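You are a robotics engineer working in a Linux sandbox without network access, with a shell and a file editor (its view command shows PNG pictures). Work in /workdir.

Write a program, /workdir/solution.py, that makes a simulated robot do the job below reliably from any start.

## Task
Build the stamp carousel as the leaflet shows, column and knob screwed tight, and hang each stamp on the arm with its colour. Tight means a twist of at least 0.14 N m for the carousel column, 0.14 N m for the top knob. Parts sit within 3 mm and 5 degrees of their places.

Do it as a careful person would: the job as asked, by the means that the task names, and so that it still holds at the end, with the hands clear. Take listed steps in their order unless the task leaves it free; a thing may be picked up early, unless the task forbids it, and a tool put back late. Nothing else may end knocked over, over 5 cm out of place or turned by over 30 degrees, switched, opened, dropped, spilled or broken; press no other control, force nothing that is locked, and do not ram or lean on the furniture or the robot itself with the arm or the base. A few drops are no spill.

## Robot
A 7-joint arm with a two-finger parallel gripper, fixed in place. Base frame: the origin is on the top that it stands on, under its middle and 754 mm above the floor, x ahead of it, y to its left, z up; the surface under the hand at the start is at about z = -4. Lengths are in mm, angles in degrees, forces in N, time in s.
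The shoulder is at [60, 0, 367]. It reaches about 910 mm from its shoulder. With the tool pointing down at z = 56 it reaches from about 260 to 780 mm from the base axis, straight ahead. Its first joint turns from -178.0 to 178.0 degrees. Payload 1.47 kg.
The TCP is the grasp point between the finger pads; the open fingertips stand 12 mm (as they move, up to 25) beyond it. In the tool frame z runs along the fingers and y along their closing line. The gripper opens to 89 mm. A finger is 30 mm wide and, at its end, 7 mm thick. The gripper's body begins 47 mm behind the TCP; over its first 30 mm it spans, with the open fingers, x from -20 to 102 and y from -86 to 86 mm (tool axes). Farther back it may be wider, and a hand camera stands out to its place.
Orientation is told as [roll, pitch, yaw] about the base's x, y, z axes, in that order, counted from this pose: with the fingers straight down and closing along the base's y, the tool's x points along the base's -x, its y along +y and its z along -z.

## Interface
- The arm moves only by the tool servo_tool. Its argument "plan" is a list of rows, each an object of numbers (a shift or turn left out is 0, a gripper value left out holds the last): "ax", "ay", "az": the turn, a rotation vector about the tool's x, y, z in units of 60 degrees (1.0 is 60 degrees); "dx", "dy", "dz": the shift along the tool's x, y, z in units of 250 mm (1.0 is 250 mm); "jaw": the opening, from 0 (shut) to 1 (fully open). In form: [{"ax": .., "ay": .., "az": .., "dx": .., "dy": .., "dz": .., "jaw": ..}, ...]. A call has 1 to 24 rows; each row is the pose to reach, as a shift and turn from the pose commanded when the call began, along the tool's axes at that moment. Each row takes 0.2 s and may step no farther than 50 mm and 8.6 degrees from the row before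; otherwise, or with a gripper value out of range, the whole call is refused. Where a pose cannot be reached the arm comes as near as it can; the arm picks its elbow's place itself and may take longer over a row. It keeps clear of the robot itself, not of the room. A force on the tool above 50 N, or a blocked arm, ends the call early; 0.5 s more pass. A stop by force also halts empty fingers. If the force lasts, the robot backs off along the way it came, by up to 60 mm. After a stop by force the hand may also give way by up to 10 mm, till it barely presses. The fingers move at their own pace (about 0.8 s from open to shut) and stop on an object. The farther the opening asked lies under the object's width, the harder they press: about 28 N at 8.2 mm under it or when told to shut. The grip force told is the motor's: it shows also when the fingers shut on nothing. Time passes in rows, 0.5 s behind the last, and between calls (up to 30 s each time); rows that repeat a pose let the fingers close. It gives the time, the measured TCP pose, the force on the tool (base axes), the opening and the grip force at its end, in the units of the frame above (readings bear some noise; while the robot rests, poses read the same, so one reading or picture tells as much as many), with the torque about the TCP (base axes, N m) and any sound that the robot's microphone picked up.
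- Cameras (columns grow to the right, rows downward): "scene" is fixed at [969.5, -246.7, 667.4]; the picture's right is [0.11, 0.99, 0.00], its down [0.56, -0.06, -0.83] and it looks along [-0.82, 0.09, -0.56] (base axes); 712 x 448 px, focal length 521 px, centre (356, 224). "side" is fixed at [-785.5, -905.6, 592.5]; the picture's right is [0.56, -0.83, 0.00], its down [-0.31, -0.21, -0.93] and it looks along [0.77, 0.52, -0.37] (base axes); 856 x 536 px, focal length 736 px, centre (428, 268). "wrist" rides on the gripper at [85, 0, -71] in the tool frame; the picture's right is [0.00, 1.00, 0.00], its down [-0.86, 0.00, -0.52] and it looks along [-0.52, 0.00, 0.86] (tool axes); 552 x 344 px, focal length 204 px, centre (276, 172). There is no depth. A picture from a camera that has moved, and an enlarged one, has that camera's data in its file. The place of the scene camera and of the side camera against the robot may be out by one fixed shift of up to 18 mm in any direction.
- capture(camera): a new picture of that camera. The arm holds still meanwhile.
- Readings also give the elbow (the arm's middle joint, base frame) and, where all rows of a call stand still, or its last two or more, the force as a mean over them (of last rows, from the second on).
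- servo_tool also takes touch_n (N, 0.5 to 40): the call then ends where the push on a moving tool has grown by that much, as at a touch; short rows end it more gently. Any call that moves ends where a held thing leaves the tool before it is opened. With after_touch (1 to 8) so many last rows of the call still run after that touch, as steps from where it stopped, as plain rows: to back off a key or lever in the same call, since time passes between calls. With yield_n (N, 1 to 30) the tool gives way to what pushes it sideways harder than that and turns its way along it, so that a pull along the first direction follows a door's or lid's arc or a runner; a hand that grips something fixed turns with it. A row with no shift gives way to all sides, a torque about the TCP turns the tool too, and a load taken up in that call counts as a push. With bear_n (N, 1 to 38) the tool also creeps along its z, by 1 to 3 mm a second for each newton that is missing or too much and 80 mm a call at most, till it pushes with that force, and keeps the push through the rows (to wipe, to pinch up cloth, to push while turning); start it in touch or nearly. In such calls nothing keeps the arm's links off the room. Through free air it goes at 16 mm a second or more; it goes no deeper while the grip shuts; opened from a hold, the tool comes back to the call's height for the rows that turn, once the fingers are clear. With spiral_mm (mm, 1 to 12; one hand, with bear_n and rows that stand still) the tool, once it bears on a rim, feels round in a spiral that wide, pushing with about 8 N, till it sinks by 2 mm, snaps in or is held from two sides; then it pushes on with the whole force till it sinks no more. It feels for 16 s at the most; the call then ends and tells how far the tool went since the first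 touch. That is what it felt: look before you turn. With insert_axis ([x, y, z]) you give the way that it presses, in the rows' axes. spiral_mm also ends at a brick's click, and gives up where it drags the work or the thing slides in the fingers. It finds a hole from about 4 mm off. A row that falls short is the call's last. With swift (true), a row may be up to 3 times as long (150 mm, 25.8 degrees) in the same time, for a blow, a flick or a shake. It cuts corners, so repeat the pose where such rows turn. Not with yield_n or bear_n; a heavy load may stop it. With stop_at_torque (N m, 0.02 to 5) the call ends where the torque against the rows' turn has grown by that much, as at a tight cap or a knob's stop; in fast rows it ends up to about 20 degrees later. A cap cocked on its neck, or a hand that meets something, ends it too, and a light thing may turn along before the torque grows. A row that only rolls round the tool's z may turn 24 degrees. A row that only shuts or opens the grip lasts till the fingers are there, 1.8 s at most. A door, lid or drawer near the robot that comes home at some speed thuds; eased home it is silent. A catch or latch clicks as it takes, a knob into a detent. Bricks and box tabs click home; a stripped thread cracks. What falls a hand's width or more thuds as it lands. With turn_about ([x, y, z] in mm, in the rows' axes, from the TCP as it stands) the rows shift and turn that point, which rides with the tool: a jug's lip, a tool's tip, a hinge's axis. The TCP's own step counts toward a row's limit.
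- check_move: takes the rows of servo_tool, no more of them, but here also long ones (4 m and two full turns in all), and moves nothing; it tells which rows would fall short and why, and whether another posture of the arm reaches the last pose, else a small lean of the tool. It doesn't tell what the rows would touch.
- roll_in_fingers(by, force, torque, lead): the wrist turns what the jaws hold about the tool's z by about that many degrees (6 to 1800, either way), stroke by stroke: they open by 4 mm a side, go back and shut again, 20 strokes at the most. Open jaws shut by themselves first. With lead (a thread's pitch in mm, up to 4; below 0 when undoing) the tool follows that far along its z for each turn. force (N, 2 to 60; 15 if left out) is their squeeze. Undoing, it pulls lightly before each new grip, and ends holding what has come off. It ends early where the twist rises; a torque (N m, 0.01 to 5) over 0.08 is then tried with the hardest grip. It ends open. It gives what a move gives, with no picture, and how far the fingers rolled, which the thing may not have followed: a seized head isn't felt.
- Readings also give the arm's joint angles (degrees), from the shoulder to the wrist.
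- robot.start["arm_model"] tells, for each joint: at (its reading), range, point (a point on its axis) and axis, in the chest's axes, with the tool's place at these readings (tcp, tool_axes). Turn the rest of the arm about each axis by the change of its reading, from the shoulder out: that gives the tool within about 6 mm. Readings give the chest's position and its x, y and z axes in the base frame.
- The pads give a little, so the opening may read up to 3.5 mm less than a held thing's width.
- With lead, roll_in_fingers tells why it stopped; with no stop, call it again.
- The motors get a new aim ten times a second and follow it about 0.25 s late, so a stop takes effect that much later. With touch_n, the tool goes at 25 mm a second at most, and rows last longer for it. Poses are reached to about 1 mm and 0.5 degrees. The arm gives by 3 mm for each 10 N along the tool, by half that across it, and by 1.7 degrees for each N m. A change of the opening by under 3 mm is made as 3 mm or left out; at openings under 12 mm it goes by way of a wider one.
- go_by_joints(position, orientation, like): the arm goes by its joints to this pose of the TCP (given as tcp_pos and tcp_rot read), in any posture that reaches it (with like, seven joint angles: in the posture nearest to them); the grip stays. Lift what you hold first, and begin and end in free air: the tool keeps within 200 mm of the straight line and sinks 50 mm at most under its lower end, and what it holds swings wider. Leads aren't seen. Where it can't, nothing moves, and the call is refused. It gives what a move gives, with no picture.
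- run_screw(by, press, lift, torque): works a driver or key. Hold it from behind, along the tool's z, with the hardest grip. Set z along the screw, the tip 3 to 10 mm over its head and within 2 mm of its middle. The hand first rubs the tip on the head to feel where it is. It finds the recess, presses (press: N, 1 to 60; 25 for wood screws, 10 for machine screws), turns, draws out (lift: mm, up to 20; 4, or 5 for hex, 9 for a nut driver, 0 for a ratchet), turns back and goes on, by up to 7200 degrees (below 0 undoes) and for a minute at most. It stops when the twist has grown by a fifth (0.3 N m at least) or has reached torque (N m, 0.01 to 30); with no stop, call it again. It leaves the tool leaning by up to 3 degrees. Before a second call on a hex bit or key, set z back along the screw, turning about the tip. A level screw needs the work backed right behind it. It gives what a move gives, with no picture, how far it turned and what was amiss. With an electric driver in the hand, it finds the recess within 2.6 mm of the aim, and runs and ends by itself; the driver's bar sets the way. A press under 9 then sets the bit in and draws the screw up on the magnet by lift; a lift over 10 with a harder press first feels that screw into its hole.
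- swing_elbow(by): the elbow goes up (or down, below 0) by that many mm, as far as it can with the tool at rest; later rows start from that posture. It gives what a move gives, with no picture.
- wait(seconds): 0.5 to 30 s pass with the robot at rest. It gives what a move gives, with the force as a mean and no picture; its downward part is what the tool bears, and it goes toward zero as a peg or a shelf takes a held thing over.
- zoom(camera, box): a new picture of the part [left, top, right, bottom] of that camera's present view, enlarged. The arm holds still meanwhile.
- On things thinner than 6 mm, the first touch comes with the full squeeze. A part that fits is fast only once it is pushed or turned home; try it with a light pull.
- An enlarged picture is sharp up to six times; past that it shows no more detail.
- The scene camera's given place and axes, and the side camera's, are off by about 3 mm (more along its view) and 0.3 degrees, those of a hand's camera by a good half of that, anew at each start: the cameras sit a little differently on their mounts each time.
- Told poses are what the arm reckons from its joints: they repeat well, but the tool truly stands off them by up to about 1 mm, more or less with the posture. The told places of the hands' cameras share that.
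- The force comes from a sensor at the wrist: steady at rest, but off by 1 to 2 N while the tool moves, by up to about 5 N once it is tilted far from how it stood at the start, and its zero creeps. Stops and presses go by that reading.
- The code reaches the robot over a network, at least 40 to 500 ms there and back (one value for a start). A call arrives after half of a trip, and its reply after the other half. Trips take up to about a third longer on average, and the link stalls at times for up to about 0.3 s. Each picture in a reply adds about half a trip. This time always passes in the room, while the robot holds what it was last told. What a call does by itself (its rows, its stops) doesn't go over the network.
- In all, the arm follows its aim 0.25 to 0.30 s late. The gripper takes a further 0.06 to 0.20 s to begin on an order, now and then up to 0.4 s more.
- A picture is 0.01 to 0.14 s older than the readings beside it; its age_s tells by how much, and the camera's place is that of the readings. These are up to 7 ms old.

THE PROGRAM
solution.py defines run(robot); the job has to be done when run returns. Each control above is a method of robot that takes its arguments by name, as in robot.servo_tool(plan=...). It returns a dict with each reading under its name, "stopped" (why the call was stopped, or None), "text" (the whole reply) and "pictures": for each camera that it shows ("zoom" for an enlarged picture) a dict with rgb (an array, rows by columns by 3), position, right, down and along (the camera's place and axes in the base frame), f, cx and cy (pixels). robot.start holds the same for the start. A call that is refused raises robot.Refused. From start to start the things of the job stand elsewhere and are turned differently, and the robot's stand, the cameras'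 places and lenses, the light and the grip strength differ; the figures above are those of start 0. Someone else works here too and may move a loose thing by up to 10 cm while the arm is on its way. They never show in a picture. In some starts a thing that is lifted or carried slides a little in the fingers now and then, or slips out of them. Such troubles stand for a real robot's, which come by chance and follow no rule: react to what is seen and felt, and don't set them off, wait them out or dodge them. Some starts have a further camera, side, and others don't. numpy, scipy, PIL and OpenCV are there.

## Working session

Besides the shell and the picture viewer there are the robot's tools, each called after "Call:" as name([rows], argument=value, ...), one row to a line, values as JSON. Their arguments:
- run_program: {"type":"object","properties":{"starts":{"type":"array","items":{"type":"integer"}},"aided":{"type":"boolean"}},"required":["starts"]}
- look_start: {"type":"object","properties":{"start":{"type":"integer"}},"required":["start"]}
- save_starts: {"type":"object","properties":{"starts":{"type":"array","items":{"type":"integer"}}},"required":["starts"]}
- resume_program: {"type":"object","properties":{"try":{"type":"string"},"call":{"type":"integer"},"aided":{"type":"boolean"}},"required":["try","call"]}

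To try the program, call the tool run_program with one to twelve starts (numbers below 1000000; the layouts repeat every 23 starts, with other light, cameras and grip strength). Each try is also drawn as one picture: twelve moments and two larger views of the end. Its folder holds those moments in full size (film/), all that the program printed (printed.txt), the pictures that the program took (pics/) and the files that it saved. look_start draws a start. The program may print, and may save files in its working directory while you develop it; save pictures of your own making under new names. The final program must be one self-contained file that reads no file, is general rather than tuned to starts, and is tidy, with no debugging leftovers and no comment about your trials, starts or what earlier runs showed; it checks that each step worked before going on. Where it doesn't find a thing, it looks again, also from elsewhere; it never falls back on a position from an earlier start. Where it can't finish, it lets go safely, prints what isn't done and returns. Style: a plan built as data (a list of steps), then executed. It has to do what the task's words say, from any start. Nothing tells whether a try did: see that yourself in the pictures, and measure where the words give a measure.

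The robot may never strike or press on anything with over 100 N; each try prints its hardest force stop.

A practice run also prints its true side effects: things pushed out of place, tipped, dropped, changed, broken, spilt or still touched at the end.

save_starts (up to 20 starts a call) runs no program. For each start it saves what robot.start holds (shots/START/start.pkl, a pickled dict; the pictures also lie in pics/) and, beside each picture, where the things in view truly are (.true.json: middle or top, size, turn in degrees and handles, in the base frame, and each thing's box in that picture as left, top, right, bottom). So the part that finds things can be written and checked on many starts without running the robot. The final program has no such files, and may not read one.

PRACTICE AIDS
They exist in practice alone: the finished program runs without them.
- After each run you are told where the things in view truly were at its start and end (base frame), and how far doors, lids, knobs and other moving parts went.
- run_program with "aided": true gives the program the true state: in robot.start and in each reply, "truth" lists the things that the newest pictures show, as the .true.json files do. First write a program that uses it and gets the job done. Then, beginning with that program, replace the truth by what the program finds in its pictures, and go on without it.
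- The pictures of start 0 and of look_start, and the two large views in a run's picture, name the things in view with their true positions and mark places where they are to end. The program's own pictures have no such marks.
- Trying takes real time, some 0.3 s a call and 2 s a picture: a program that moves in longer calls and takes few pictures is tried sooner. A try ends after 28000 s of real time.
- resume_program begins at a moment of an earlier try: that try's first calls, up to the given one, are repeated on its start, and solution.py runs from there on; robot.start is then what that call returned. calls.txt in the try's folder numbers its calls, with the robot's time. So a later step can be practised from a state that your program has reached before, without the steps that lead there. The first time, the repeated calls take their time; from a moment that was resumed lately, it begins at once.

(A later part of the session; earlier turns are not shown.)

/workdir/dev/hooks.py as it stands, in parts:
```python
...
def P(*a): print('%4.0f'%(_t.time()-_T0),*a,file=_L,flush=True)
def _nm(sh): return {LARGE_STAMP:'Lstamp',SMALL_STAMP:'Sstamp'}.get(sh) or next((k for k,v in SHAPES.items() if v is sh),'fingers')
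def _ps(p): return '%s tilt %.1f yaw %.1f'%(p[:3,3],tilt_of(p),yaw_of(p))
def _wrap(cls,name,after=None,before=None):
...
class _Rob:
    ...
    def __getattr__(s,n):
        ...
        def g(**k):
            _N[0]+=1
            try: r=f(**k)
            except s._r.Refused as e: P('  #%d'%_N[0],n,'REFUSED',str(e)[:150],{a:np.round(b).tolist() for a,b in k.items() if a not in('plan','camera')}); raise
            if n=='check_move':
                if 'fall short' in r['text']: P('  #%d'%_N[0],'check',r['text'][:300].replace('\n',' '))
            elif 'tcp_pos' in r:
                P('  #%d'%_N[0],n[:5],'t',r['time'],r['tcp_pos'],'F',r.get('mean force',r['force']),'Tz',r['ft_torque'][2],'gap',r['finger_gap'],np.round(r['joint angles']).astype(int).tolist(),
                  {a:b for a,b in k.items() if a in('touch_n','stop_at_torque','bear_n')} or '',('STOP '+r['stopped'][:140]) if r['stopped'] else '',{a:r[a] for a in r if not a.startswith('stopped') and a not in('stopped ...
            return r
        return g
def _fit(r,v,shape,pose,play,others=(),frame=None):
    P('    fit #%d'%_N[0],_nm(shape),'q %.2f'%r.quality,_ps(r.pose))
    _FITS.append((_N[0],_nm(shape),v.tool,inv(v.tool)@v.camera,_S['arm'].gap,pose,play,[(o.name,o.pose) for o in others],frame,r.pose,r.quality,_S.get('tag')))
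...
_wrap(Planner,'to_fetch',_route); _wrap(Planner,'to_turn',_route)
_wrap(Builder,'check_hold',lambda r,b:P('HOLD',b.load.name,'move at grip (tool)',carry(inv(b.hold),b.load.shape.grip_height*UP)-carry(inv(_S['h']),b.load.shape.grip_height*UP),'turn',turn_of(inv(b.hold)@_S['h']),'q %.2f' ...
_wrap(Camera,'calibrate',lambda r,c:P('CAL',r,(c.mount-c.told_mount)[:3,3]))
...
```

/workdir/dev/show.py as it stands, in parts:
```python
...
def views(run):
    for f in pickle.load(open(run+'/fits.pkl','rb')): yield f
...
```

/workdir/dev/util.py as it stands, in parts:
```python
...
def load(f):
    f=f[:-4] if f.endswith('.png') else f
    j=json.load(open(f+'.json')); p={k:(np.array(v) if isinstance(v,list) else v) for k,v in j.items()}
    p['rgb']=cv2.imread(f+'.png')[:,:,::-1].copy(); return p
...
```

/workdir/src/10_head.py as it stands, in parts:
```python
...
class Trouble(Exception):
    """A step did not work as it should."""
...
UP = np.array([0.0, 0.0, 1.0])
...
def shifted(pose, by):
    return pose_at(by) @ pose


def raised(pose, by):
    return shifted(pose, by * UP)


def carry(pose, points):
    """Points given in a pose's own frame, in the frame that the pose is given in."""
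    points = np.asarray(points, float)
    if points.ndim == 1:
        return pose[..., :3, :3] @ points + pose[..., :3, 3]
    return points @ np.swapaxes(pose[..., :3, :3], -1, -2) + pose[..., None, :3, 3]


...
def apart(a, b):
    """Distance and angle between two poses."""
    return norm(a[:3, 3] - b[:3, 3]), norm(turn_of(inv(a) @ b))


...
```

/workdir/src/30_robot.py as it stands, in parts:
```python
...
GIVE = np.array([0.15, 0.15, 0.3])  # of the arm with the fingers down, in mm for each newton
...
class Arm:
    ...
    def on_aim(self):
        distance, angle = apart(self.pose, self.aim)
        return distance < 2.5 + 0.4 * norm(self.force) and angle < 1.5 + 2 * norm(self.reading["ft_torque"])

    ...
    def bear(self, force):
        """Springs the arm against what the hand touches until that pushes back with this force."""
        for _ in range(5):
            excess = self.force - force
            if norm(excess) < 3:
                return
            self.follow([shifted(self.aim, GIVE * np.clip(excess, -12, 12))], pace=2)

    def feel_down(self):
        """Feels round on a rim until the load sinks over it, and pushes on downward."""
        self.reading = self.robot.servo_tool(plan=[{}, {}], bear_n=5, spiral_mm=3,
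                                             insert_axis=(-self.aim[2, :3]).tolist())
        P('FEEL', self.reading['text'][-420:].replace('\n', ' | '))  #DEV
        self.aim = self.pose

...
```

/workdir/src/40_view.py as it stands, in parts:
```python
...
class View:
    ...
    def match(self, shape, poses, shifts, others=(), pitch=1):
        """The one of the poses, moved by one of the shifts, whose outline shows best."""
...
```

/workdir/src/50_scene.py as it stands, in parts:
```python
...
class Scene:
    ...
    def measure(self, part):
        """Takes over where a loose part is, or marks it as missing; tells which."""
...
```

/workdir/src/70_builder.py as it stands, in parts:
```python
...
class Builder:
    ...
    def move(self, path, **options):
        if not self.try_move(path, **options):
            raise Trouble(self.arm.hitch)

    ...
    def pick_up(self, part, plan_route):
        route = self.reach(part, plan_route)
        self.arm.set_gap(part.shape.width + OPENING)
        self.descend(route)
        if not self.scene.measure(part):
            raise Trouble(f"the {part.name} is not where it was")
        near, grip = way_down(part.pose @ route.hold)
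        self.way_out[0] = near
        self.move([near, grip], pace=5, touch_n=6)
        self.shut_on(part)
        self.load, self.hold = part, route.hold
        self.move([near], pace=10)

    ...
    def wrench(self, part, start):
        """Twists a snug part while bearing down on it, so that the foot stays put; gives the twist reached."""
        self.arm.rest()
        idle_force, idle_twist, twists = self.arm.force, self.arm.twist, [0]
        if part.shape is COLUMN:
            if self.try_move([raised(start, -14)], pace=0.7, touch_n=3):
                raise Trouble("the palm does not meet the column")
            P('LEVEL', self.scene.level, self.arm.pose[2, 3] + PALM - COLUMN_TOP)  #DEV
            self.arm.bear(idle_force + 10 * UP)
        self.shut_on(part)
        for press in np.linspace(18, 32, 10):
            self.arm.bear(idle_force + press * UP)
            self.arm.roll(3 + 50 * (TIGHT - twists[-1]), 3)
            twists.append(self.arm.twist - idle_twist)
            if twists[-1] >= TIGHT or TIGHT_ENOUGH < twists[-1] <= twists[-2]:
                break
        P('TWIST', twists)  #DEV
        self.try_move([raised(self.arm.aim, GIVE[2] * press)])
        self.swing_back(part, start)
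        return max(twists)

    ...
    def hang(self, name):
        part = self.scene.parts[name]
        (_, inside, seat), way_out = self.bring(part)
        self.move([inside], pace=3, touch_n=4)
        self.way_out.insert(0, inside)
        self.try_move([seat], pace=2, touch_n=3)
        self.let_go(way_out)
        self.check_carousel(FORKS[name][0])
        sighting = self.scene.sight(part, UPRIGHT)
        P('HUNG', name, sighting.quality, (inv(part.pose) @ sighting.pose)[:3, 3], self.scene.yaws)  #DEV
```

```bash
cd /workdir && python - <<'E'
import pickle
v=pickle.load(open('runs/011_start6/views.pkl','rb'))
t=v[0][3][3]; print(type(t)); print(str(t)[:600])
p='src/30_robot.py'; s=open(p).read()
s=s.replace('''        return distance < 2.5 + 0.4 * norm(self.force) and angle < 1.5 + 2 * norm(self.reading["ft_torque"])''',
'''        return distance < 2.5 + 0.8 * norm(self.force) and angle < 1.5 + 0.2 * norm(self.force)''')
s=s.replace("P('FEEL', self.reading['text'][-420:].replace('\\n', ' | '))","P('FEEL', self.reading['stopped'], self.reading.get('the tool went since the first touch'))")
open(p,'w').write(s)
p='src/70_builder.py'; s=open(p).read()
s=s.replace('''        self.move([near, grip], pace=5, touch_n=6)
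''','''        self.move([near, grip], pace=5, touch_n=6)
        if not self.scene.measure(part) or apart(part.pose @ route.hold, grip)[0] > 5:
            raise Trouble(f"the {part.name} is not between the fingers")
''')
s=s.replace('''        for press in np.linspace(18, 32, 10):
            self.arm.bear(idle_force + press * UP)
''','''        for press in np.linspace(17, 30, 10):
            if (self.arm.force - idle_force)[2] < press - 4:
                self.arm.bear(idle_force + press * UP)
''')
s=s.replace("raised(self.arm.aim, GIVE[2] * press)","shifted(self.arm.aim, (self.arm.pose - self.arm.aim)[:3, 3])")
open(p,'w').write(s)
E
```

```text
<class 'dict'>
{'name': 'round stamp', 'centre': [345.0, -392.0, 25.0], 'size': [36.0, 36.0, 67.0], 'yaw': -137.0, 'tilt': 0, 'foot_top_z': [-9.0, 58.0]}
```

```bash
cd /workdir && python - <<'E'
s=open('dev/hooks.py').read()
s=s.replace("""            if n=='check_move':""","""            if r.get('pictures') and 'truth' in r: _S['truth']=r['truth']
            if n=='check_move':""")
s=s.replace("""'q %.2f'%r.quality,_ps(r.pose))""","""'q %.2f'%r.quality,_ps(r.pose),_tr(shape,r))""")
s=s.replace("""def _fit(""","""def _tr(shape,r):
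    T=[t for t in _S.get('truth',()) if 'centre' in t and {'Lstamp':'stamp','Sstamp':'stamp'}.get(_nm(shape),_nm(shape)) in t['name']]
    if not T: return ''
    m=carry(r.pose,shape.middle); t=min(T,key=lambda t:norm(t['centre']-m))
    _S['tr']='E %s tt %s'%((m-t['centre']).round(1),t.get('tilt'))+(' ty %s'%t['yaw'] if shape.seat else '')
    return _S['tr']
def _fit(""")
s=s.replace("""'q %.2f'%_FITS[-1][10])""","""'q %.2f'%_FITS[-1][10],_S.get('tr',''))""").replace("'move at grip (tool)',","")
s=s.replace("'%s tilt %.1f yaw %.1f'%(p[:3,3],","'%s tilt %.1f yaw %.1f'%(p[:3,3].round(1),")
open('dev/hooks.py','w').write(s)
p='src/70_builder.py'; s=open(p).read()
s=s.replace("P('HUNG', name, sighting.quality, (inv(part.pose) @ sighting.pose)[:3, 3], self.scene.yaws)","P('HUNG', name, round(sighting.quality,2), (inv(part.pose) @ sighting.pose)[:3, 3], np.round(list(self.scene.yaws.values()),1))")
s=s.replace("P('TWIST', twists)","P('TWIST', np.round(twists,2))")
open(p,'w').write(s)
open('sm','w').write(r'''#!/bin/bash
# sm PREFIX PATTERN [width]: grep all runs with that prefix
for d in runs/$1_*; do echo "== $d $(grep -c . $d/log.txt) $(grep STEP $d/log.txt | tail -1)"; grep -E "$2" $d/log.txt | sed 's/  */ /g; s/\[ /[/g; s/, /,/g; s/stopped in row/row/; s/the force on the tool changed.*/touch/; s/the torque grew.*/torque/; s/; the commanded.*//' | cut -c1-${3:-140}; done
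''')
E
chmod +x sm; ./mk
```

```text
(no output)
```

Call:
run_program(starts=[0,1,2,3,4,5,7,8], aided=true)

```text
start 0: the program ran to its end; ended at 988 s after 569 calls; force stops 0; side effects: none; picture: runs/020_start0/film.png
truly, at the start (base frame, mm): carousel foot middle [224.0, -161.0, 10.0], turned -98.0 degrees; spacer tube middle [260.0, 200.0, 44.0], turned -95.0 degrees; round stamp middle [124.0, -357.0, 30.0], turned -137.0 degrees; round stamp middle [133.0, -474.0, 30.0], turned 133.0 degrees; round stamp middle [238.0, -593.0, 30.0], turned 47.0 degrees; round stamp middle [283.0, -504.0, 30.0], turned -113.0 degrees; large wheel middle [262.0, 36.0, 7.0], turned -75.0 degrees; round stamp middle [33.0, -534.0, 30.0], turned -173.0 degrees; round stamp middle [361.0, -194.0, 30.0], turned 158.0 degrees; round stamp middle [170.0, -625.0, 30.0], turned 112.0 degrees; round stamp middle [340.0, -238.0, 30.0], turned -110.0 degrees; small wheel middle [315.0, -386.0, 7.0], turned -90.0 degrees; carousel column middle [200.0, 206.0, 109.0], turned -95.0 degrees; top knob middle [304.0, 281.0, 7.0], turned -103.0 degrees; neighbouring cable flap middle [486.0, -438.0, 36.0], turned to 89.4 degrees (shut 0.0, open 105.0)
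truly, at the end (base frame, mm): carousel foot middle [222.0, -168.0, 10.0], turned -106.0 degrees; spacer tube middle [223.0, -168.0, 150.0], turned 177.0 degrees; round stamp middle [216.0, -231.0, 82.0], turned -128.0 degrees; round stamp middle [286.0, -175.0, 82.0], turned 50.0 degrees; round stamp middle [230.0, -104.0, 82.0], turned -91.0 degrees; round stamp middle [159.0, -161.0, 82.0], turned -57.0 degrees; large wheel middle [223.0, -168.0, 103.0], turned -96.0 degrees; round stamp middle [219.0, -207.0, 176.0], turned 76.0 degrees; round stamp middle [262.0, -171.0, 176.0], turned -75.0 degrees; round stamp middle [227.0, -127.0, 176.0], turned -26.0 degrees; round stamp middle [182.0, -163.0, 176.0], turned -11.0 degrees; small wheel middle [223.0, -168.0, 197.0], turned -96.0 degrees; carousel column middle [222.0, -168.0, 117.0], turned 38.0 degrees; top knob middle [222.0, -168.0, 220.0], turned -9.0 degrees; neighbouring cable flap middle [486.0, -438.0, 36.0], turned to 89.4 degrees (shut 0.0, open 105.0)
truly, parts that move: neighbouring cable flap turns from 0 (shut) to 105 (open) degrees: 89.4 at the start, 89.4 to 89.4 on the way, 89.4 at the end
hang ['green stamp'] the arm fell short of its goal

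start 1: the program ran to its end; ended at 1114 s after 579 calls; force stops 0; side effects: none; picture: runs/020_start1/film.png
truly, at the start (base frame, mm): carousel foot middle [230.0, -197.0, 13.0], turned -116.0 degrees; spacer tube middle [284.0, 189.0, 47.0], turned -103.0 degrees; round stamp middle [172.0, -547.0, 32.0], turned -78.0 degrees; round stamp middle [2.0, -221.0, 32.0], turned 173.0 degrees; round stamp middle [-40.0, -415.0, 32.0], turned -88.0 degrees; round stamp middle [71.0, -319.0, 32.0], turned 71.0 degrees; large wheel middle [274.0, 26.0, 10.0], turned -82.0 degrees; round stamp middle [108.0, -467.0, 32.0], turned -122.0 degrees; round stamp middle [119.0, -603.0, 32.0], turned 42.0 degrees; round stamp middle [167.0, -459.0, 32.0], turned -72.0 degrees; round stamp middle [-54.0, -511.0, 32.0], turned 57.0 degrees; small wheel middle [183.0, -361.0, 10.0], turned -112.0 degrees; carousel column middle [226.0, 203.0, 111.0], turned -103.0 degrees; top knob middle [353.0, 254.0, 9.0], turned -113.0 degrees; leaflet middle [520.0, 27.0, 132.0], turned -102.0 degrees
truly, at the end (base frame, mm): carousel foot middle [231.0, -199.0, 13.0], turned -119.0 degrees; spacer tube middle [231.0, -200.0, 152.0], turned -169.0 degrees; round stamp middle [223.0, -263.0, 85.0], turned 67.0 degrees; round stamp middle [295.0, -208.0, 85.0], turned 122.0 degrees; round stamp middle [239.0, -136.0, 85.0], turned 18.0 degrees; round stamp middle [168.0, -191.0, 85.0], turned 52.0 degrees; large wheel middle [231.0, -199.0, 105.0], turned -98.0 degrees; round stamp middle [229.0, -240.0, 179.0], turned -110.0 degrees; round stamp middle [271.0, -201.0, 179.0], turned -153.0 degrees; round stamp middle [232.0, -160.0, 179.0], turned -74.0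 degrees; round stamp middle [191.0, -198.0, 179.0], turned 11.0 degrees; small wheel middle [231.0, -200.0, 199.0], turned -92.0 degrees; carousel column middle [231.0, -199.0, 119.0], turned 33.0 degrees; top knob middle [231.0, -199.0, 222.0], turned -16.0 degrees; neighbouring cable flap middle [485.0, -455.0, 38.0], turned to 97.8 degrees (shut 0.0, open 105.0)
truly, parts that move: neighbouring cable flap turns from 0 (shut) to 105 (open) degrees: 97.8 at the start, 97.8 to 97.8 on the way, 97.8 at the end
slide_on ['small wheel'] the column does not show in its place

start 2: the program ran to its end; ended at 185 s after 128 calls; force stops 0; side effects: car column is still touched; picture: runs/020_start2/film.png
truly, at the start (base frame, mm): carousel foot middle [269.0, -98.0, 12.0], turned -85.0 degrees; spacer tube middle [168.0, 275.0, 46.0], turned -83.0 degrees; round stamp middle [210.0, -593.0, 31.0], turned 99.0 degrees; round stamp middle [169.0, -210.0, 31.0], turned -121.0 degrees; round stamp middle [82.0, -272.0, 31.0], turned -162.0 degrees; round stamp middle [267.0, -599.0, 31.0], turned -163.0 degrees; large wheel middle [216.0, 121.0, 9.0], turned -73.0 degrees; round stamp middle [237.0, -340.0, 31.0], turned -100.0 degrees; round stamp middle [386.0, -164.0, 31.0], turned -99.0 degrees; round stamp middle [309.0, -417.0, 31.0], turned 173.0 degrees; round stamp middle [319.0, -477.0, 31.0], turned 119.0 degrees; small wheel middle [351.0, -279.0, 9.0], turned -179.0 degrees; carousel column middle [108.0, 267.0, 110.0], turned -83.0 degrees; top knob middle [57.0, 285.0, 8.0], turned -37.0 degrees; neighbouring cable flap middle [583.0, -308.0, 37.0], turned to 90.8 degrees (shut 0.0, open 105.0); leaflet middle [479.0,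 163.0, 130.0], turned -85.0 degrees
truly, at the end (base frame, mm): carousel foot middle [408.0, -157.0, 315.0], turned -28.0 degrees; spacer tube middle [168.0, 274.0, 46.0], turned -82.0 degrees; round stamp middle [210.0, -593.0, 31.0], turned 99.0 degrees; round stamp middle [169.0, -210.0, 31.0], turned -121.0 degrees; round stamp middle [82.0, -272.0, 31.0], turned -162.0 degrees; round stamp middle [267.0, -599.0, 31.0], turned -163.0 degrees; large wheel middle [216.0, 121.0, 9.0], turned -73.0 degrees; round stamp middle [237.0, -340.0, 31.0], turned -100.0 degrees; round stamp middle [386.0, -164.0, 31.0], turned -99.0 degrees; round stamp middle [309.0, -417.0, 31.0], turned 173.0 degrees; round stamp middle [319.0, -477.0, 31.0], turned 119.0 degrees; small wheel middle [351.0, -279.0, 9.0], turned -179.0 degrees; carousel column middle [407.0, -158.0, 425.0], turned -74.0 degrees; top knob middle [57.0, 285.0, 8.0], turned -37.0 degrees
truly, parts that move: neighbouring cable flap turns from 0 (shut) to 105 (open) degrees: 90.8 at the start, 90.8 to 90.8 on the way, 90.8 at the end
start_thread ['column'] the thread of the column has not caught
start_thread ['column'] the column met nothing
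start_thread ['column'] the column met nothing

start 3: the program crashed; ended at 149 s after 94 calls; force stops 0; side effects: none; picture: runs/020_start3/film.png
truly, at the start (base frame, mm): carousel foot middle [229.0, -193.0, 14.0], turned -103.0 degrees; spacer tube middle [275.0, 196.0, 48.0], turned -98.0 degrees; round stamp middle [-27.0, -395.0, 33.0], turned -71.0 degrees; round stamp middle [358.0, -218.0, 33.0], turned -91.0 degrees; round stamp middle [48.0, -518.0, 33.0], turned 24.0 degrees; round stamp middle [196.0, -451.0, 33.0], turned -21.0 degrees; large wheel middle [252.0, 33.0, 11.0], turned -60.0 degrees; round stamp middle [232.0, -520.0, 33.0], turned 160.0 degrees; round stamp middle [211.0, -337.0, 33.0], turned 173.0 degrees; round stamp middle [173.0, -557.0, 33.0], turned 102.0 degrees; round stamp middle [72.0, -382.0, 33.0], turned -126.0 degrees; small wheel middle [330.0, -374.0, 11.0], turned -72.0 degrees; carousel column middle [215.0, 204.0, 112.0], turned -98.0 degrees; top knob middle [303.0, 258.0, 10.0], turned 59.0 degrees; neighbouring cable flap middle [525.0, -448.0, 39.0], turned to 97.2 degrees (shut 0.0, open 105.0)
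truly, at the end (base frame, mm): carousel foot middle [229.0, -193.0, 14.0], turned -103.0 degrees; spacer tube middle [273.0, 196.0, 48.0], turned -98.0 degrees; round stamp middle [-27.0, -395.0, 33.0], turned -71.0 degrees; round stamp middle [358.0, -218.0, 33.0], turned -91.0 degrees; round stamp middle [48.0, -518.0, 33.0], turned 24.0 degrees; round stamp middle [196.0, -451.0, 33.0], turned -21.0 degrees; large wheel middle [252.0, 33.0, 11.0], turned -60.0 degrees; round stamp middle [232.0, -520.0, 33.0], turned 160.0 degrees; round stamp middle [211.0, -337.0, 33.0], turned 173.0 degrees; round stamp middle [173.0, -557.0, 33.0], turned 102.0 degrees; round stamp middle [72.0, -382.0, 33.0], turned -126.0 degrees; small wheel middle [330.0, -374.0, 11.0], turned -72.0 degrees; carousel column middle [229.0, -193.0, 124.0], turned 115.0 degrees; top knob middle [303.0, 258.0, 10.0], turned 59.0 degrees; leaflet middle [513.0, 50.0, 132.0], turned -100.0 degrees
truly, parts that move: neighbouring cable flap turns from 0 (shut) to 105 (open) degrees: 97.2 at the start, 97.2 to 97.2 on the way, 97.2 at the end
tighten ['column'] the arm fell short of its goal
tighten ['column'] the arm fell short of its goal
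tighten ['column'] the arm fell short of its goal
Traceback (most recent call last):
  File "solution.py", line 1516, in run
    try: _run(_Rob(robot))
         ~~~~^^^^^^^^^^^^^
  File "solution.py", line 1465, in run
    builder.leave()
    ~~~~~~~~~~~~~^^
  File "solution.py", line 1197, in leave
    self.move(path)
    ~~~~~~~~~^^^^^^
  File "solution.py", line 1182, in move
    raise Trouble(self.arm.hitch)
<run_path>.Trouble: the arm fell short of its goal

start 4: the program ran to its end; ended at 174 s after 156 calls; force stops 0; side effects: none; picture: runs/020_start4/film.png
truly, at the start (base frame, mm): carousel foot middle [277.0, -259.0, 13.0], turned -89.0 degrees; spacer tube middle [297.0, 96.0, 47.0], turned -91.0 degrees; round stamp middle [380.0, -769.0, 32.0], turned 22.0 degrees; round stamp middle [141.0, -288.0, 32.0], turned -75.0 degrees; round stamp middle [80.0, -574.0, 32.0], turned 22.0 degrees; round stamp middle [338.0, -621.0, 32.0], turned 152.0 degrees; large wheel middle [258.0, -61.0, 10.0], turned -70.0 degrees; round stamp middle [67.0, -398.0, 32.0], turned -166.0 degrees; round stamp middle [117.0, -344.0, 32.0], turned -159.0 degrees; round stamp middle [270.0, -723.0, 32.0], turned -21.0 degrees; round stamp middle [211.0, -479.0, 32.0], turned 88.0 degrees; small wheel middle [355.0, -460.0, 10.0], turned -45.0 degrees; carousel column middle [237.0, 97.0, 111.0], turned -91.0 degrees; top knob middle [278.0, 153.0, 9.0], turned -160.0 degrees
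truly, at the end (base frame, mm): carousel foot middle [277.0, -259.0, 13.0], turned -89.0 degrees; spacer tube middle [297.0, 96.0, 47.0], turned -91.0 degrees; round stamp middle [380.0, -769.0, 32.0], turned 22.0 degrees; round stamp middle [141.0, -288.0, 32.0], turned -75.0 degrees; round stamp middle [80.0, -574.0, 32.0], turned 22.0 degrees; round stamp middle [338.0, -621.0, 32.0], turned 152.0 degrees; large wheel middle [258.0, -61.0, 10.0], turned -70.0 degrees; round stamp middle [67.0, -398.0, 32.0], turned -166.0 degrees; round stamp middle [117.0, -344.0, 32.0], turned -159.0 degrees; round stamp middle [270.0, -723.0, 32.0], turned -21.0 degrees; round stamp middle [211.0, -479.0, 32.0], turned 88.0 degrees; small wheel middle [355.0, -460.0, 10.0], turned -45.0 degrees; carousel column middle [237.0, 97.0, 111.0], turned -91.0 degrees; top knob middle [278.0, 153.0, 9.0], turned -160.0 degrees
survey [] not found: red stamp
survey [] not found: red stamp
survey [] not found: red stamp

start 5: the program ran to its end; ended at 591 s after 419 calls; force stops 0; side effects: none; picture: runs/020_start5/film.png
truly, at the start (base frame, mm): carousel foot middle [440.0, -70.0, 8.0], turned -149.0 degrees; spacer tube middle [725.0, 211.0, 42.0], turned -134.0 degrees; round stamp middle [219.0, -112.0, 28.0], turned -82.0 degrees; round stamp middle [-1.0, -198.0, 28.0], turned 108.0 degrees; round stamp middle [93.0, -194.0, 28.0], turned -155.0 degrees; round stamp middle [150.0, -159.0, 28.0], turned 65.0 degrees; large wheel middle [597.0, 52.0, 5.0], turned -134.0 degrees; round stamp middle [446.0, -213.0, 28.0], turned -165.0 degrees; round stamp middle [341.0, -183.0, 28.0], turned -1.0 degrees; round stamp middle [206.0, -225.0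, 28.0], turned 81.0 degrees; round stamp middle [304.0, 7.0, 28.0], turned 61.0 degrees; small wheel middle [117.0, -302.0, 5.0], turned -143.0 degrees; carousel column middle [681.0, 253.0, 106.0], turned -134.0 degrees; top knob middle [813.0, 108.0, 5.0], turned 100.0 degrees; neighbouring cable flap middle [390.0, -449.0, 33.0], turned to 100.0 degrees (shut 0.0, open 105.0)
truly, at the end (base frame, mm): carousel foot middle [441.0, -71.0, 8.0], turned -151.0 degrees; spacer tube middle [442.0, -70.0, 147.0], turned -45.0 degrees; round stamp middle [388.0, -106.0, 80.0], turned -175.0 degrees; round stamp middle [477.0, -123.0, 80.0], turned -157.0 degrees; round stamp middle [494.0, -34.0, 80.0], turned -72.0 degrees; round stamp middle [406.0, -17.0, 80.0], turned -171.0 degrees; large wheel middle [441.0, -70.0, 100.0], turned -146.0 degrees; round stamp middle [446.0, -213.0, 28.0], turned -165.0 degrees; round stamp middle [341.0, -183.0, 28.0], turned -1.0 degrees; round stamp middle [206.0, -225.0, 28.0], turned 81.0 degrees; round stamp middle [304.0, 7.0, 28.0], turned 61.0 degrees; small wheel middle [442.0, -71.0, 194.0], turned -145.0 degrees; carousel column middle [441.0, -71.0, 115.0], turned 128.0 degrees; top knob middle [813.0, 108.0, 5.0], turned 100.0 degrees; leaflet middle [782.0, -132.0, 127.0], turned -151.0 degrees
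truly, parts that move: neighbouring cable flap turns from 0 (shut) to 105 (open) degrees: 100 at the start, 100 to 100 on the way, 100 at the end
hang ['red stamp'] the red stamp is not between the fingers
slide_on ['small wheel'] the column does not show in its place
slide_on ['small wheel'] the column does not show in its place
slide_on ['small wheel'] the column does not show in its place

start 7: the program ran to its end; ended at 1149 s after 575 calls; force stops 0; side effects: none; picture: runs/020_start7/film.png
truly, at the start (base frame, mm): carousel foot middle [298.0, -76.0, 5.0], turned -82.0 degrees; spacer tube middle [263.0, 301.0, 39.0], turned -79.0 degrees; round stamp middle [269.0, -272.0, 25.0], turned 133.0 degrees; round stamp middle [243.0, -534.0, 25.0], turned 151.0 degrees; round stamp middle [438.0, -493.0, 25.0], turned -152.0 degrees; round stamp middle [324.0, -375.0, 25.0], turned -146.0 degrees; large wheel middle [229.0, 138.0, 2.0], turned -63.0 degrees; round stamp middle [415.0, -369.0, 25.0], turned 151.0 degrees; round stamp middle [181.0, -133.0, 25.0], turned 4.0 degrees; round stamp middle [344.0, -221.0, 25.0], turned 42.0 degrees; round stamp middle [138.0, -269.0, 25.0], turned -146.0 degrees; small wheel middle [470.0, -231.0, 2.0], turned 58.0 degrees; carousel column middle [204.0, 290.0, 103.0], turned -79.0 degrees; top knob middle [114.0, 306.0, 2.0], turned 29.0 degrees; neighbouring cable flap middle [647.0, -253.0, 31.0], turned to 92.1 degrees (shut 0.0, open 105.0)
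truly, at the end (base frame, mm): carousel foot middle [298.0, -79.0, 5.0], turned -95.0 degrees; spacer tube middle [298.0, -79.0, 144.0], turned -40.0 degrees; round stamp middle [246.0, -117.0, 77.0], turned 92.0 degrees; round stamp middle [336.0, -131.0, 77.0], turned 69.0 degrees; round stamp middle [350.0, -42.0, 77.0], turned -9.0 degrees; round stamp middle [260.0, -28.0, 77.0], turned -34.0 degrees; large wheel middle [298.0, -79.0, 97.0], turned -144.0 degrees; round stamp middle [267.0, -104.0, 171.0], turned -143.0 degrees; round stamp middle [323.0, -110.0, 171.0], turned -17.0 degrees; round stamp middle [329.0, -54.0, 171.0], turned 110.0 degrees; round stamp middle [273.0, -48.0, 171.0], turned -125.0 degrees; small wheel middle [298.0, -79.0, 191.0], turned -142.0 degrees; carousel column middle [298.0, -79.0, 111.0], turned 111.0 degrees; top knob middle [298.0, -79.0, 214.0], turned 85.0 degrees; neighbouring cable flap middle [647.0, -253.0, 31.0], turned to 92.1 degrees (shut 0.0, open 105.0)
truly, parts that move: neighbouring cable flap turns from 0 (shut) to 105 (open) degrees: 92.1 at the start, 92.1 to 92.1 on the way, 92.1 at the end

start 8: the program ran to its end; ended at 908 s after 552 calls; force stops 0; side effects: none; picture: runs/020_start8/film.png
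truly, at the start (base frame, mm): carousel foot middle [330.0, 111.0, 10.0], turned -53.0 degrees; spacer tube middle [67.0, 337.0, 44.0], turned -63.0 degrees; round stamp middle [400.0, -149.0, 30.0], turned 122.0 degrees; round stamp middle [300.0, -54.0, 30.0], turned 5.0 degrees; round stamp middle [431.0, -205.0, 30.0], turned -52.0 degrees; round stamp middle [307.0, -137.0, 30.0], turned -117.0 degrees; large wheel middle [207.0, 249.0, 7.0], turned -42.0 degrees; round stamp middle [532.0, -231.0, 30.0], turned -32.0 degrees; round stamp middle [430.0, -300.0, 30.0], turned -167.0 degrees; round stamp middle [540.0, -357.0, 30.0], turned -31.0 degrees; round stamp middle [493.0, -257.0, 30.0], turned -70.0 degrees; small wheel middle [500.0, -88.0, 7.0], turned -65.0 degrees; carousel column middle [13.0, 310.0, 109.0], turned -63.0 degrees; top knob middle [130.0, 474.0, 7.0], turned -73.0 degrees; neighbouring cable flap middle [703.0, 67.0, 36.0], turned to 95.6 degrees (shut 0.0, open 105.0)
truly, at the end (base frame, mm): carousel foot middle [328.0, 107.0, 10.0], turned -89.0 degrees; spacer tube middle [328.0, 107.0, 149.0], turned -131.0 degrees; round stamp middle [382.0, 72.0, 82.0], turned 92.0 degrees; round stamp middle [363.0, 161.0, 82.0], turned 105.0 degrees; round stamp middle [275.0, 142.0, 82.0], turned 64.0 degrees; round stamp middle [294.0, 54.0, 82.0], turned -136.0 degrees; large wheel middle [328.0, 107.0, 102.0], turned -33.0 degrees; round stamp middle [361.0, 84.0, 176.0], turned 101.0 degrees; round stamp middle [351.0, 140.0, 176.0], turned -158.0 degrees; round stamp middle [295.0, 130.0, 176.0], turned -112.0 degrees; round stamp middle [305.0, 74.0, 176.0], turned -74.0 degrees; small wheel middle [328.0, 107.0, 196.0],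 turned -35.0 degrees; carousel column middle [328.0, 107.0, 117.0], turned 73.0 degrees; top knob middle [328.0, 107.0, 219.0], turned 32.0 degrees; leaflet middle [357.0, 404.0, 129.0], turned -52.0 degrees
truly, parts that move: neighbouring cable flap turns from 0 (shut) to 105 (open) degrees: 95.6 at the start, 95.6 to 95.6 on the way, 95.6 at the end
```

```bash
cd /workdir; ./sm 020 'TWIST|PULL|LEVEL|FEEL|END' 110 | sed 's/\(\.[0-9]\)[0-9]\{3,\}/\1/g; s/row 2: it sank and bears again.*sides/sank/' | tr '\n' ';' | sed 's/==/\n==/g'
```

```text
== runs/020_start0 694  992 STEP hang ['orange stamp']; 224 PULL 4.77 height 3.0; 301 LEVEL -3.7 -4.0; 308 TWIST [0. 0.22]; 588 FEEL sank; 633 PULL 5.0 height 5.3; 888 TWIST [0. 0.09 0.14 0.17 0.22];1026 END cpu 112.6;
== runs/020_start1 696 1040 STEP hang ['orange stamp']; 181 PULL 3.63 height 3.0; 258 LEVEL -1.2 -1.5; 268 TWIST [0. 0.18 0.2 0.24]; 315 FEEL None [-0.6,1.2,-64.9]; 574 FEEL sank; 608 FEEL sank; 620 FEEL sank; 667 PULL 2.84 height 5.0; 922 TWIST [0. 0.2 0.24];1073 END cpu 83.2;
== runs/020_start2 231  354 STEP start_thread ['column']; 312 PULL 1.94 height 2.8; 373 END cpu 136.1;
== runs/020_start3 197  181 STEP tighten ['column']; 173 PULL 4.97 height 2.8; 186 END cpu 33.5;
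== runs/020_start4 298  190 STEP survey []; 259 END cpu 66.8;
== runs/020_start5 531  530 STEP slide_on ['small wheel']; 110 PULL 3.09 height 3.1; 179 LEVEL -6.0 -6.5; 189 TWIST [0. 0.2 0.2]; 224 FEEL None [-1.3,-0.9,-76.1]; 484 FEEL sank; 525 FEEL sank; 564 FEEL sank; 569 END cpu 72.7;
== runs/020_start7 720 1181 STEP hang ['orange stamp']; 394 PULL 4.12 height 2.8; 477 LEVEL -8.5 -9.0; 486 TWIST [0. 0.2 0.22]; 529 FEEL None [-0.6,0.7,-61.1]; 743 FEEL sank; 793 PULL 5.08 height 5.6;1075 TWIST [0. 0.22];1210 END cpu 205.6;
== runs/020_start8 682  892 STEP hang ['orange stamp']; 192 PULL 3.9 height 1.8; 263 LEVEL -2.5 -3.1; 271 TWIST [0. 0.24]; 515 FEEL sank; 561 PULL 6.28 height 5.0; 803 TWIST [0. 0.2 0.23]; 919 END cpu 76.0;
```

```bash
cd /workdir && cat > dev/st.py <<'E'
import re,glob,sys,numpy as np,collections
np.set_printoptions(precision=1,suppress=True,linewidth=200)
D=collections.defaultdict(list)
for f in sorted(glob.glob('runs/%s_*/log.txt'%sys.argv[1])):
    for l in open(f):
        m=re.match(r'\s*\d+ HOLD (.*?) \[(.*?)\] turn \[(.*?)\] q (\S+)(?: E \[(.*?)\] tt (\S+))?',l)
        if m:
            n='stamp' if 'stamp' in m[1] else m[1]
            D[n].append([*map(float,m[2].split()),*map(float,m[3].split()),100*float(m[4]),*map(float,(m[5] or '0 0 0').split()),float(m[6] or 0)])
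for n,v in D.items():
    v=np.array(v); print(n,len(v),'mean',v.mean(0),'sd',v.std(0))
    if n in sys.argv[2:]: print(v[:,[0,2,4,6,7,8,9,10]])
E
python dev/st.py 020 knob spacer
```

```text
column 9 mean [ 0.4 -0.   0.  -0.   0.  -0.  79.9 -0.2 -0.2 -1.6  0.3] sd [0.9 0.  0.8 0.1 0.2 0.1 3.9 0.7 0.6 0.6 0.5]
large wheel 5 mean [ 0.1 -0.   0.1  0.1 -0.2 -0.1 86.4 -0.5  0.4 -1.2  0.2] sd [0.3 0.  0.3 0.1 0.1 0.1 1.9 0.9 0.7 0.5 0.4]
stamp 36 mean [ 0.9 -0.  -1.3  0.  -0.3 -0.  88.   0.2  0.  -1.   0.7] sd [1.  0.1 1.1 0.6 0.3 0.1 4.6 0.8 0.7 0.5 0.6]
spacer 5 mean [-0.6  0.   0.9 -0.3 -0.1  0.  77.8  0.8 -0.5 -0.7  0.4] sd [0.9 0.1 0.6 0.1 0.7 0.  4.9 0.4 0.9 0.6 0.5]
[[-1.1 -0.1  0.2 84.   0.6 -0.2 -0.7  0. ]
 [ 0.6  0.9  0.9 72.   1.3 -2.2 -0.1  0. ]
 [-0.6  1.9 -0.2 80.   0.2  0.1 -1.7  1. ]
 [-0.1  0.7 -1.2 81.   1.3 -0.4 -0.9  1. ]
 [-2.   0.9 -0.4 72.   0.8  0.2  0.1  0. ]]
small wheel 8 mean [ 0.1 -0.   0.3  0.1  0.   0.2 87.  -0.7  0.4 -2.5  0.4] sd [0.9 0.1 0.4 0.2 0.2 0.2 4.  0.7 0.6 0.6 0.5]
knob 4 mean [ 0.  -0.   0.1 -0.  -3.1 -0.  89.2 -0.7 -0.7 -1.8  0. ] sd [0.8 0.1 0.3 0.1 0.7 0.  3.  0.7 0.4 0.4 0. ]
[[ 0.8 -0.  -2.1 93.  -1.4 -0.2 -2.3  0. ]
 [-0.5  0.2 -4.1 91.  -1.3 -1.1 -1.9  0. ]
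 [-1.  -0.4 -3.1 85.  -0.1 -0.5 -1.5  0. ]
 [ 0.8  0.5 -3.  88.   0.1 -1.  -1.4  0. ]]
```

```bash
cd /workdir && sed -i 's/s|\\\[\[-0-9,\]\*\\\] \*||; //' lg && ./lg 020_start3 'STATE 2' 16 150; echo; grep -B9 -A4 "TROUBLE" runs/020_start0/log.txt | sed 's/  */ /g; s/, /,/g' | cut -c1-150
```

```text
STATE 2 call 82
STEP tighten ['column']
route column cost 1.2 lean -0 [-13. -21. -28. 111. -10. 88. -69.]
#83 [228.6,-192.1,279.9] F [0.3,0.0,-0.3] Tz 0.0 gap 24.0 [-44,-43,-4,161,-3,62,39] {'out of reach,approached as far as the arm can': "row 1 (row 1: t
#84 wait t 133.3 [228.5,-192.0,279.7] F [0.28,0.05,-0.28] Tz 0.0 gap 24.0 [-44,-43,-4,161,-3,62,39] 
#85 wait t 134.8 [228.5,-192.0,279.7] F [0.29,0.06,-0.29] Tz 0.0 gap 24.0 [-44,-43,-4,161,-3,62,39] 
TROUBLE the arm fell short of its goal
STEP tighten ['column']
route column cost 1.2 lean -0 [-13. -21. -28. 111. -10. 88. -69.]
#86 [228.6,-192.0,281.7] F [0.1,0.4,-0.3] Tz 0.0 gap 24.0 [-44,-43,-4,160,-3,62,39] {'out of reach,approached as far as the arm can': "row 1 (row 1: t
#87 wait t 137.7 [228.6,-192.1,281.9] F [0.17,0.25,-0.33] Tz 0.0 gap 24.0 [-44,-43,-4,160,-3,62,39] 
#88 wait t 139.1 [228.6,-192.1,281.9] F [0.17,0.24,-0.33] Tz 0.0 gap 24.0 [-44,-43,-4,160,-3,62,39] 
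TROUBLE the arm fell short of its goal
STEP tighten ['column']
route column cost 1.2 lean -0 [-13. -21. -28. 111. -10. 88. -69.]
#89 [228.6,-192.1,303.9] F [0.1,0.2,-0.3] Tz 0.0 gap 24.0 [-57,-45,7,157,5,67,31] {'out of reach,approached as far as the arm can': "row 1 (row 1: the

 401 #192 servo t 348.1 [204.6,-291.4,389.9] F [-0.4,-0.1,-0.1] Tz -0.02 gap 36.3 [-103,-18,27,121,17,93,24] 
 402 #193 servo t 350.4 [204.4,-292.3,389.8] F [-0.46,-0.06,0.01] Tz -0.03 gap 88.8 [-103,-18,27,121,16,93,24] 
 403 #194 go_by t 353.3 [226.5,-553.0,389.6] F [-0.3,0.2,0.3] Tz 0.01 gap 88.8 [-79,9,1,100,17,58,124] 
 404 fit #195 Lstamp q 0.87 [ 238.3 -594.1 -5.1] tilt 0.2 yaw 0.0 E [ 0.4 -1.2 -1.6] tt 0
 405 fit #196 Sstamp q 0.90 [ 170.4 -626.7 -7.2] tilt 0.0 yaw -0.0 E [ 0.4 -1.7 -3.7] tt 0
 405 #197 servo t 355.5 [226.4,-553.3,390.5] F [-0.26,0.04,0.04] Tz 0.02 gap 36.9 [-79,9,1,100,17,59,124] 
 407 #199 servo t 358.6 [233.6,-592.1,137.6] F [0.0,-0.1,-0.1] Tz 0.0 gap 36.9 [-78,35,2,106,28,28,110] 
 408 #200 wait t 359.8 [233.6,-592.1,137.4] F [-0.04,-0.04,-0.02] Tz 0.01 gap 36.9 [-78,35,2,106,28,28,110] 
 408 #201 wait t 360.9 [233.6,-592.1,137.4] F [-0.03,-0.05,0.0] Tz 0.0 gap 36.9 [-78,35,2,106,28,28,110] 
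 408 TROUBLE the arm fell short of its goal
 408 STEP hang ['green stamp']
 414 route green stamp cost 6.5 lean 20 [-80. 9. 1. 101. 17. 58. 124.]
 418 #202 servo t 369.6 [226.1,-554.1,388.8] F [0.2,-0.1,0.1] Tz 0.01 gap 36.9 [-74,9,-4,100,18,58,123] 
 419 #203 servo t 371.2 [225.8,-554.5,388.6] F [0.02,-0.04,-0.04] Tz 0.02 gap 88.8 [-74,9,-4,100,18,58,123] 
```

```bash
cd /workdir && grep -E "examine Lstamp \[ *3[4-9].*-7[3-9]" -A4 runs/020_start4/log.txt | sed 's/  */ /g' | cut -c1-130 | head -20; grep go_by runs/020_start4/log.txt | sed 's/  */ /g' | cut -c1-60 | head -16
```

```text
 2 #3 go_by t 4.0 [-49.0, -405.9, 439.9] F [0.0, 0.1, 0.4] T
 24 #17 go_by t 14.1 [205.0, -394.5, 440.4] F [0.1, 0.4, -0.
 40 #27 go_by t 21.1 [403.3, -241.7, 439.8] F [-0.3, 0.6, -0
 45 #31 go_by t 24.0 [479.3, 0.3, 439.7] F [0.1, 0.3, -0.7] 
 50 #37 go_by t 27.6 [404.4, 239.9, 440.6] F [0.5, 0.3, -0.3
 54 #42 go_by t 30.2 [203.3, 394.0, 440.0] F [0.0, -0.1, -0.
 58 #47 go_by_joints REFUSED it found no way there; nothing 
 71 #51 go_by t 40.8 [-42.1, 398.2, 458.7] F [0.2, -0.2, 0.2
 72 #52 go_by t 42.6 [82.0, 419.6, 439.6] F [0.1, 0.2, 0.2] 
 80 #55 go_by t 47.4 [317.8, 331.1, 439.8] F [0.2, 0.1, 0.0]
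 91 #59 go_by t 53.0 [461.0, 122.7, 439.5] F [0.3, 0.7, -0.1
 93 #61 go_by t 55.5 [459.9, -129.8, 439.9] F [0.5, 0.8, -0.
 94 #63 go_by t 57.5 [312.7, -335.9, 440.6] F [0.0, 0.7, 0.0
 106 #66 go_by t 62.2 [74.6, -419.9, 440.1] F [0.1, 0.5, 0.0
 117 #69 go_by t 67.6 [-168.7, -353.2, 440.2] F [-0.1, 0.3, 
 120 #72 go_by t 70.0 [-49.3, -405.6, 439.7] F [0.1, 0.5, 0.
```

```bash
cd /workdir && grep "#83 \|#89 " runs/020_start3/log.txt | cut -c130-700; ./lg 020_start3 '#66 ' 22 130 | grep -v fit | cut -c1-130; grep -h "{'[a-z]" runs/020_*/log.txt | grep -o "{'[a-z ,]*'" | sort | uniq -c; ls runs/020_start4/pics | head -30 | tr '\n' ' '
```

```text
ch, approached as far as the arm can': "row 1 (row 1: the arm would meet the robot's body; short by 39.0 mm and 0.0 degrees)"}
, approached as far as the arm can': "row 1 (row 1: the arm would meet the robot's body; short by 19.0 mm and 0.0 degrees)"}
#66 go_by t 101.4 [310.9,-285.6,504.7] F [0.1,0.2,-1.1] Tz 0.0 gap 10.0 [-12,-20,-29,105,-9,93,-54] 
#71 [231.1,-191.9,225.7] F [0.2,0.2,-1.2] Tz 0.01 gap 10.0 [-20,-41,-31,166,-25,54,-44] 
HOLD column [0.59 -0.02 -0.45] turn [0.04 0.05 -0.06] q 0.80 E [-0.1 0.3 -2.6] tt 0
#74 [229.2,-193.9,226.2] F [0.1,0.4,-1.2] Tz 0.0 gap 10.0 [-20,-41,-31,165,-25,54,-44] 
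#75 wait t 114.0 [229.3,-193.8,226.2] F [0.12,0.4,-1.28] Tz 0.0 gap 10.0 [-20,-41,-31,165,-25,54,-44] 
#76 [228.5,-193.2,213.1] F [-0.4,0.5,0.0] Tz 0.01 gap 10.0 [-20,-39,-32,167,-26,51,-44] {'touch_n': 3} STOP row 15: touch
#77 [229.1,-192.4,212.6] F [-0.7,1.6,2.9] Tz 0.03 gap 10.0 [-40,-35,-10,168,-8,47,43] 
#78 [228.9,-192.1,212.7] F [1.0,-0.9,-5.3] Tz -0.02 gap 10.0 [-40,-35,-10,168,-8,47,43] 
#79 wait t 124.8 [229.0,-192.2,212.7] F [0.56,-0.32,-6.25] Tz -0.01 gap 10.0 [-40,-35,-10,168,-8,47,43] 
#80 [229.1,-192.4,212.6] F [-0.1,0.6,-0.5] Tz 0.0 gap 10.0 [-40,-35,-10,168,-8,47,43] 
PULL 4.97 height 2.8609669819760235
#81 [229.2,-192.4,211.6] F [0.11,0.25,0.12] Tz 0.0 gap 24.0 [-40,-35,-10,168,-8,46,43] 
#82 [228.6,-191.9,276.5] F [0.3,0.1,-0.3] Tz 0.0 gap 24.0 [-44,-43,-4,161,-3,61,39] 
STATE 2 call 82
STEP tighten ['column']
route column cost 1.2 lean -0 [-13. -21. -28. 111. -10. 88. -69.]
#83 [228.6,-192.1,279.9] F [0.3,0.0,-0.3] Tz 0.0 gap 24.0 [-44,-43,-4,161,-3,62,39] {'out of reach,approached as far as the arm ca
      4 {'out of reach, approached as far as the arm can'
      4 {'position'
     12 {'the tool went since the first touch'
000_scene.json 000_scene.png 000_side.json 000_side.png 000_wrist.json 000_wrist.png 001_zoom.json 001_zoom.png 004_wrist.json 004_wrist.png 005_zoom.json 005_zoom.png 006_zoom.json 006_zoom.png 007_zoom.json 007_zoom.png 008_zoom.json 008_zoom.png 010_zoom.json 010_zoom.png 011_zoom.json 011_zoom.png 012_zoom.json 012_zoom.png 013_zoom.json 013_zoom.png 014_zoom.json 014_zoom.png 015_zoom.json 015_zoom.png 
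```

```bash
cd /workdir && ./lg 020_start4 '#17 ' 34 110 | grep -v "Sstamp q 0.[0-5]"; cd dev; python -c "
from PIL import Image
a=Image.open('../runs/020_start4/pics/018_wrist.png'); a.resize((a.width*2,a.height*2),Image.LANCZOS).save('a.png')"
```

```text
#17 go_by t 14.1 [205.0,-394.5,440.4] F [0.1,0.4,-0.1] Tz 0.0 gap 88.8 [-68,-27,-1,131,-1,56,1] 
examine foot [283. -267. -4.]
fit #19 foot q 1.00 [275.8 -258.8 -2.1] tilt 0.1 yaw -0.0 E [-1.2 0.2 -1.1] tt 0
ENTER True ['foot']
examine Lstamp [227. -95. -2.]
fit #20 Lstamp q 0.22 [223.5 -66.6 -1. ] tilt 0.0 yaw 0.0 E [82.5 221.4 0.5] tt 0
examine Lstamp [261. -76. -2.]
fit #21 Lstamp q 0.20 [232.9 -45.3 -1.6] tilt 0.1 yaw 0.0 E [91.9 242.8 -0.1] tt 0
examine Lstamp [291. -72. -2.]
fit #22 Lstamp q 0.21 [278.2 -89.2 -1.8] tilt 0.1 yaw 0.0 E [137.1 198.8 -0.3] tt 0
examine Lstamp [467. -106. -2.]
fit #23 Lstamp q 0.33 [456.7 -109.7 -6.3] tilt 0.2 yaw 0.4 E [315.7 178.2 -4.8] tt 0
examine large wheel [479. -78. -2.]
fit #24 large wheel q 0.22 [479.9 -78.1 -2.3] tilt 0.0 yaw 56.0 E [221.9 -17.1 -1.3] tt 0 ty -70.0
fit #24 small wheel q 0.17 [481.8 -77.8 -2.8] tilt 0.0 yaw 37.8 E [126.8 382.2 -1.8] tt 0 ty -45.0
examine large wheel [260. -65. -2.]
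fit #25 large wheel q 0.94 [257.9 -60.1 -4.7] tilt 0.1 yaw 20.3 E [-0.1 0.9 -3.7] tt 0 ty -70.0
fit #25 small wheel q 0.43 [258.1 -58.8 -6.4] tilt 0.0 yaw 20.4 E [-96.9 401.2 -5.4] tt 0 ty -45.0
ENTER True ['large wheel']
examine knob [460. -126. -2.]
fit #26 knob q 0.27 [462.9 -117.7 -2.2] tilt 0.0 yaw 0.0 E [184.9 -270.7 -0.7] tt 0
fit #26 knob q 0.47 [457.1 -116.9 5.5] tilt 33.2 yaw -95.1 E [178.7 -275.7 5.3] tt 0
#27 go_by t 21.1 [403.3,-241.7,439.8] F [-0.3,0.6,-0.1] Tz -0.02 gap 88.8 [-35,-27,0,131,0,56,0] 
examine Lstamp [235. 101. -2.]
fit #29 Lstamp q 0.29 [228.2 105.7 -0.6] tilt 0.1 yaw -0.0 E [87.2 393.8 0.9] tt 0
examine column [248. 93. 10.]
fit #30 column q 0.86 [235.5 97.6 9.7] tilt 0.1 yaw 0.0 E [-1.3 0.7 -1.1] tt 0
ENTER True ['column']
#31 go_by t 24.0 [479.3,0.3,439.7] F [0.1,0.3,-0.7] Tz -0.02 gap 88.8 [0,-27,0,131,0,56,0] Traceback (most recent call last):
  File "<string>", line 3, in <module>
    a=Image.open('../runs/020_start4/pics/018_wrist.png'); a.resize((a.width*2,a.height*2),Image.LANCZOS).save('a.png')
    fp = builtins.open(filename, "rb")
FileNotFoundError: [Errno 2] No such file or directory: '../runs/020_start4/pics/018_wrist.png'
```

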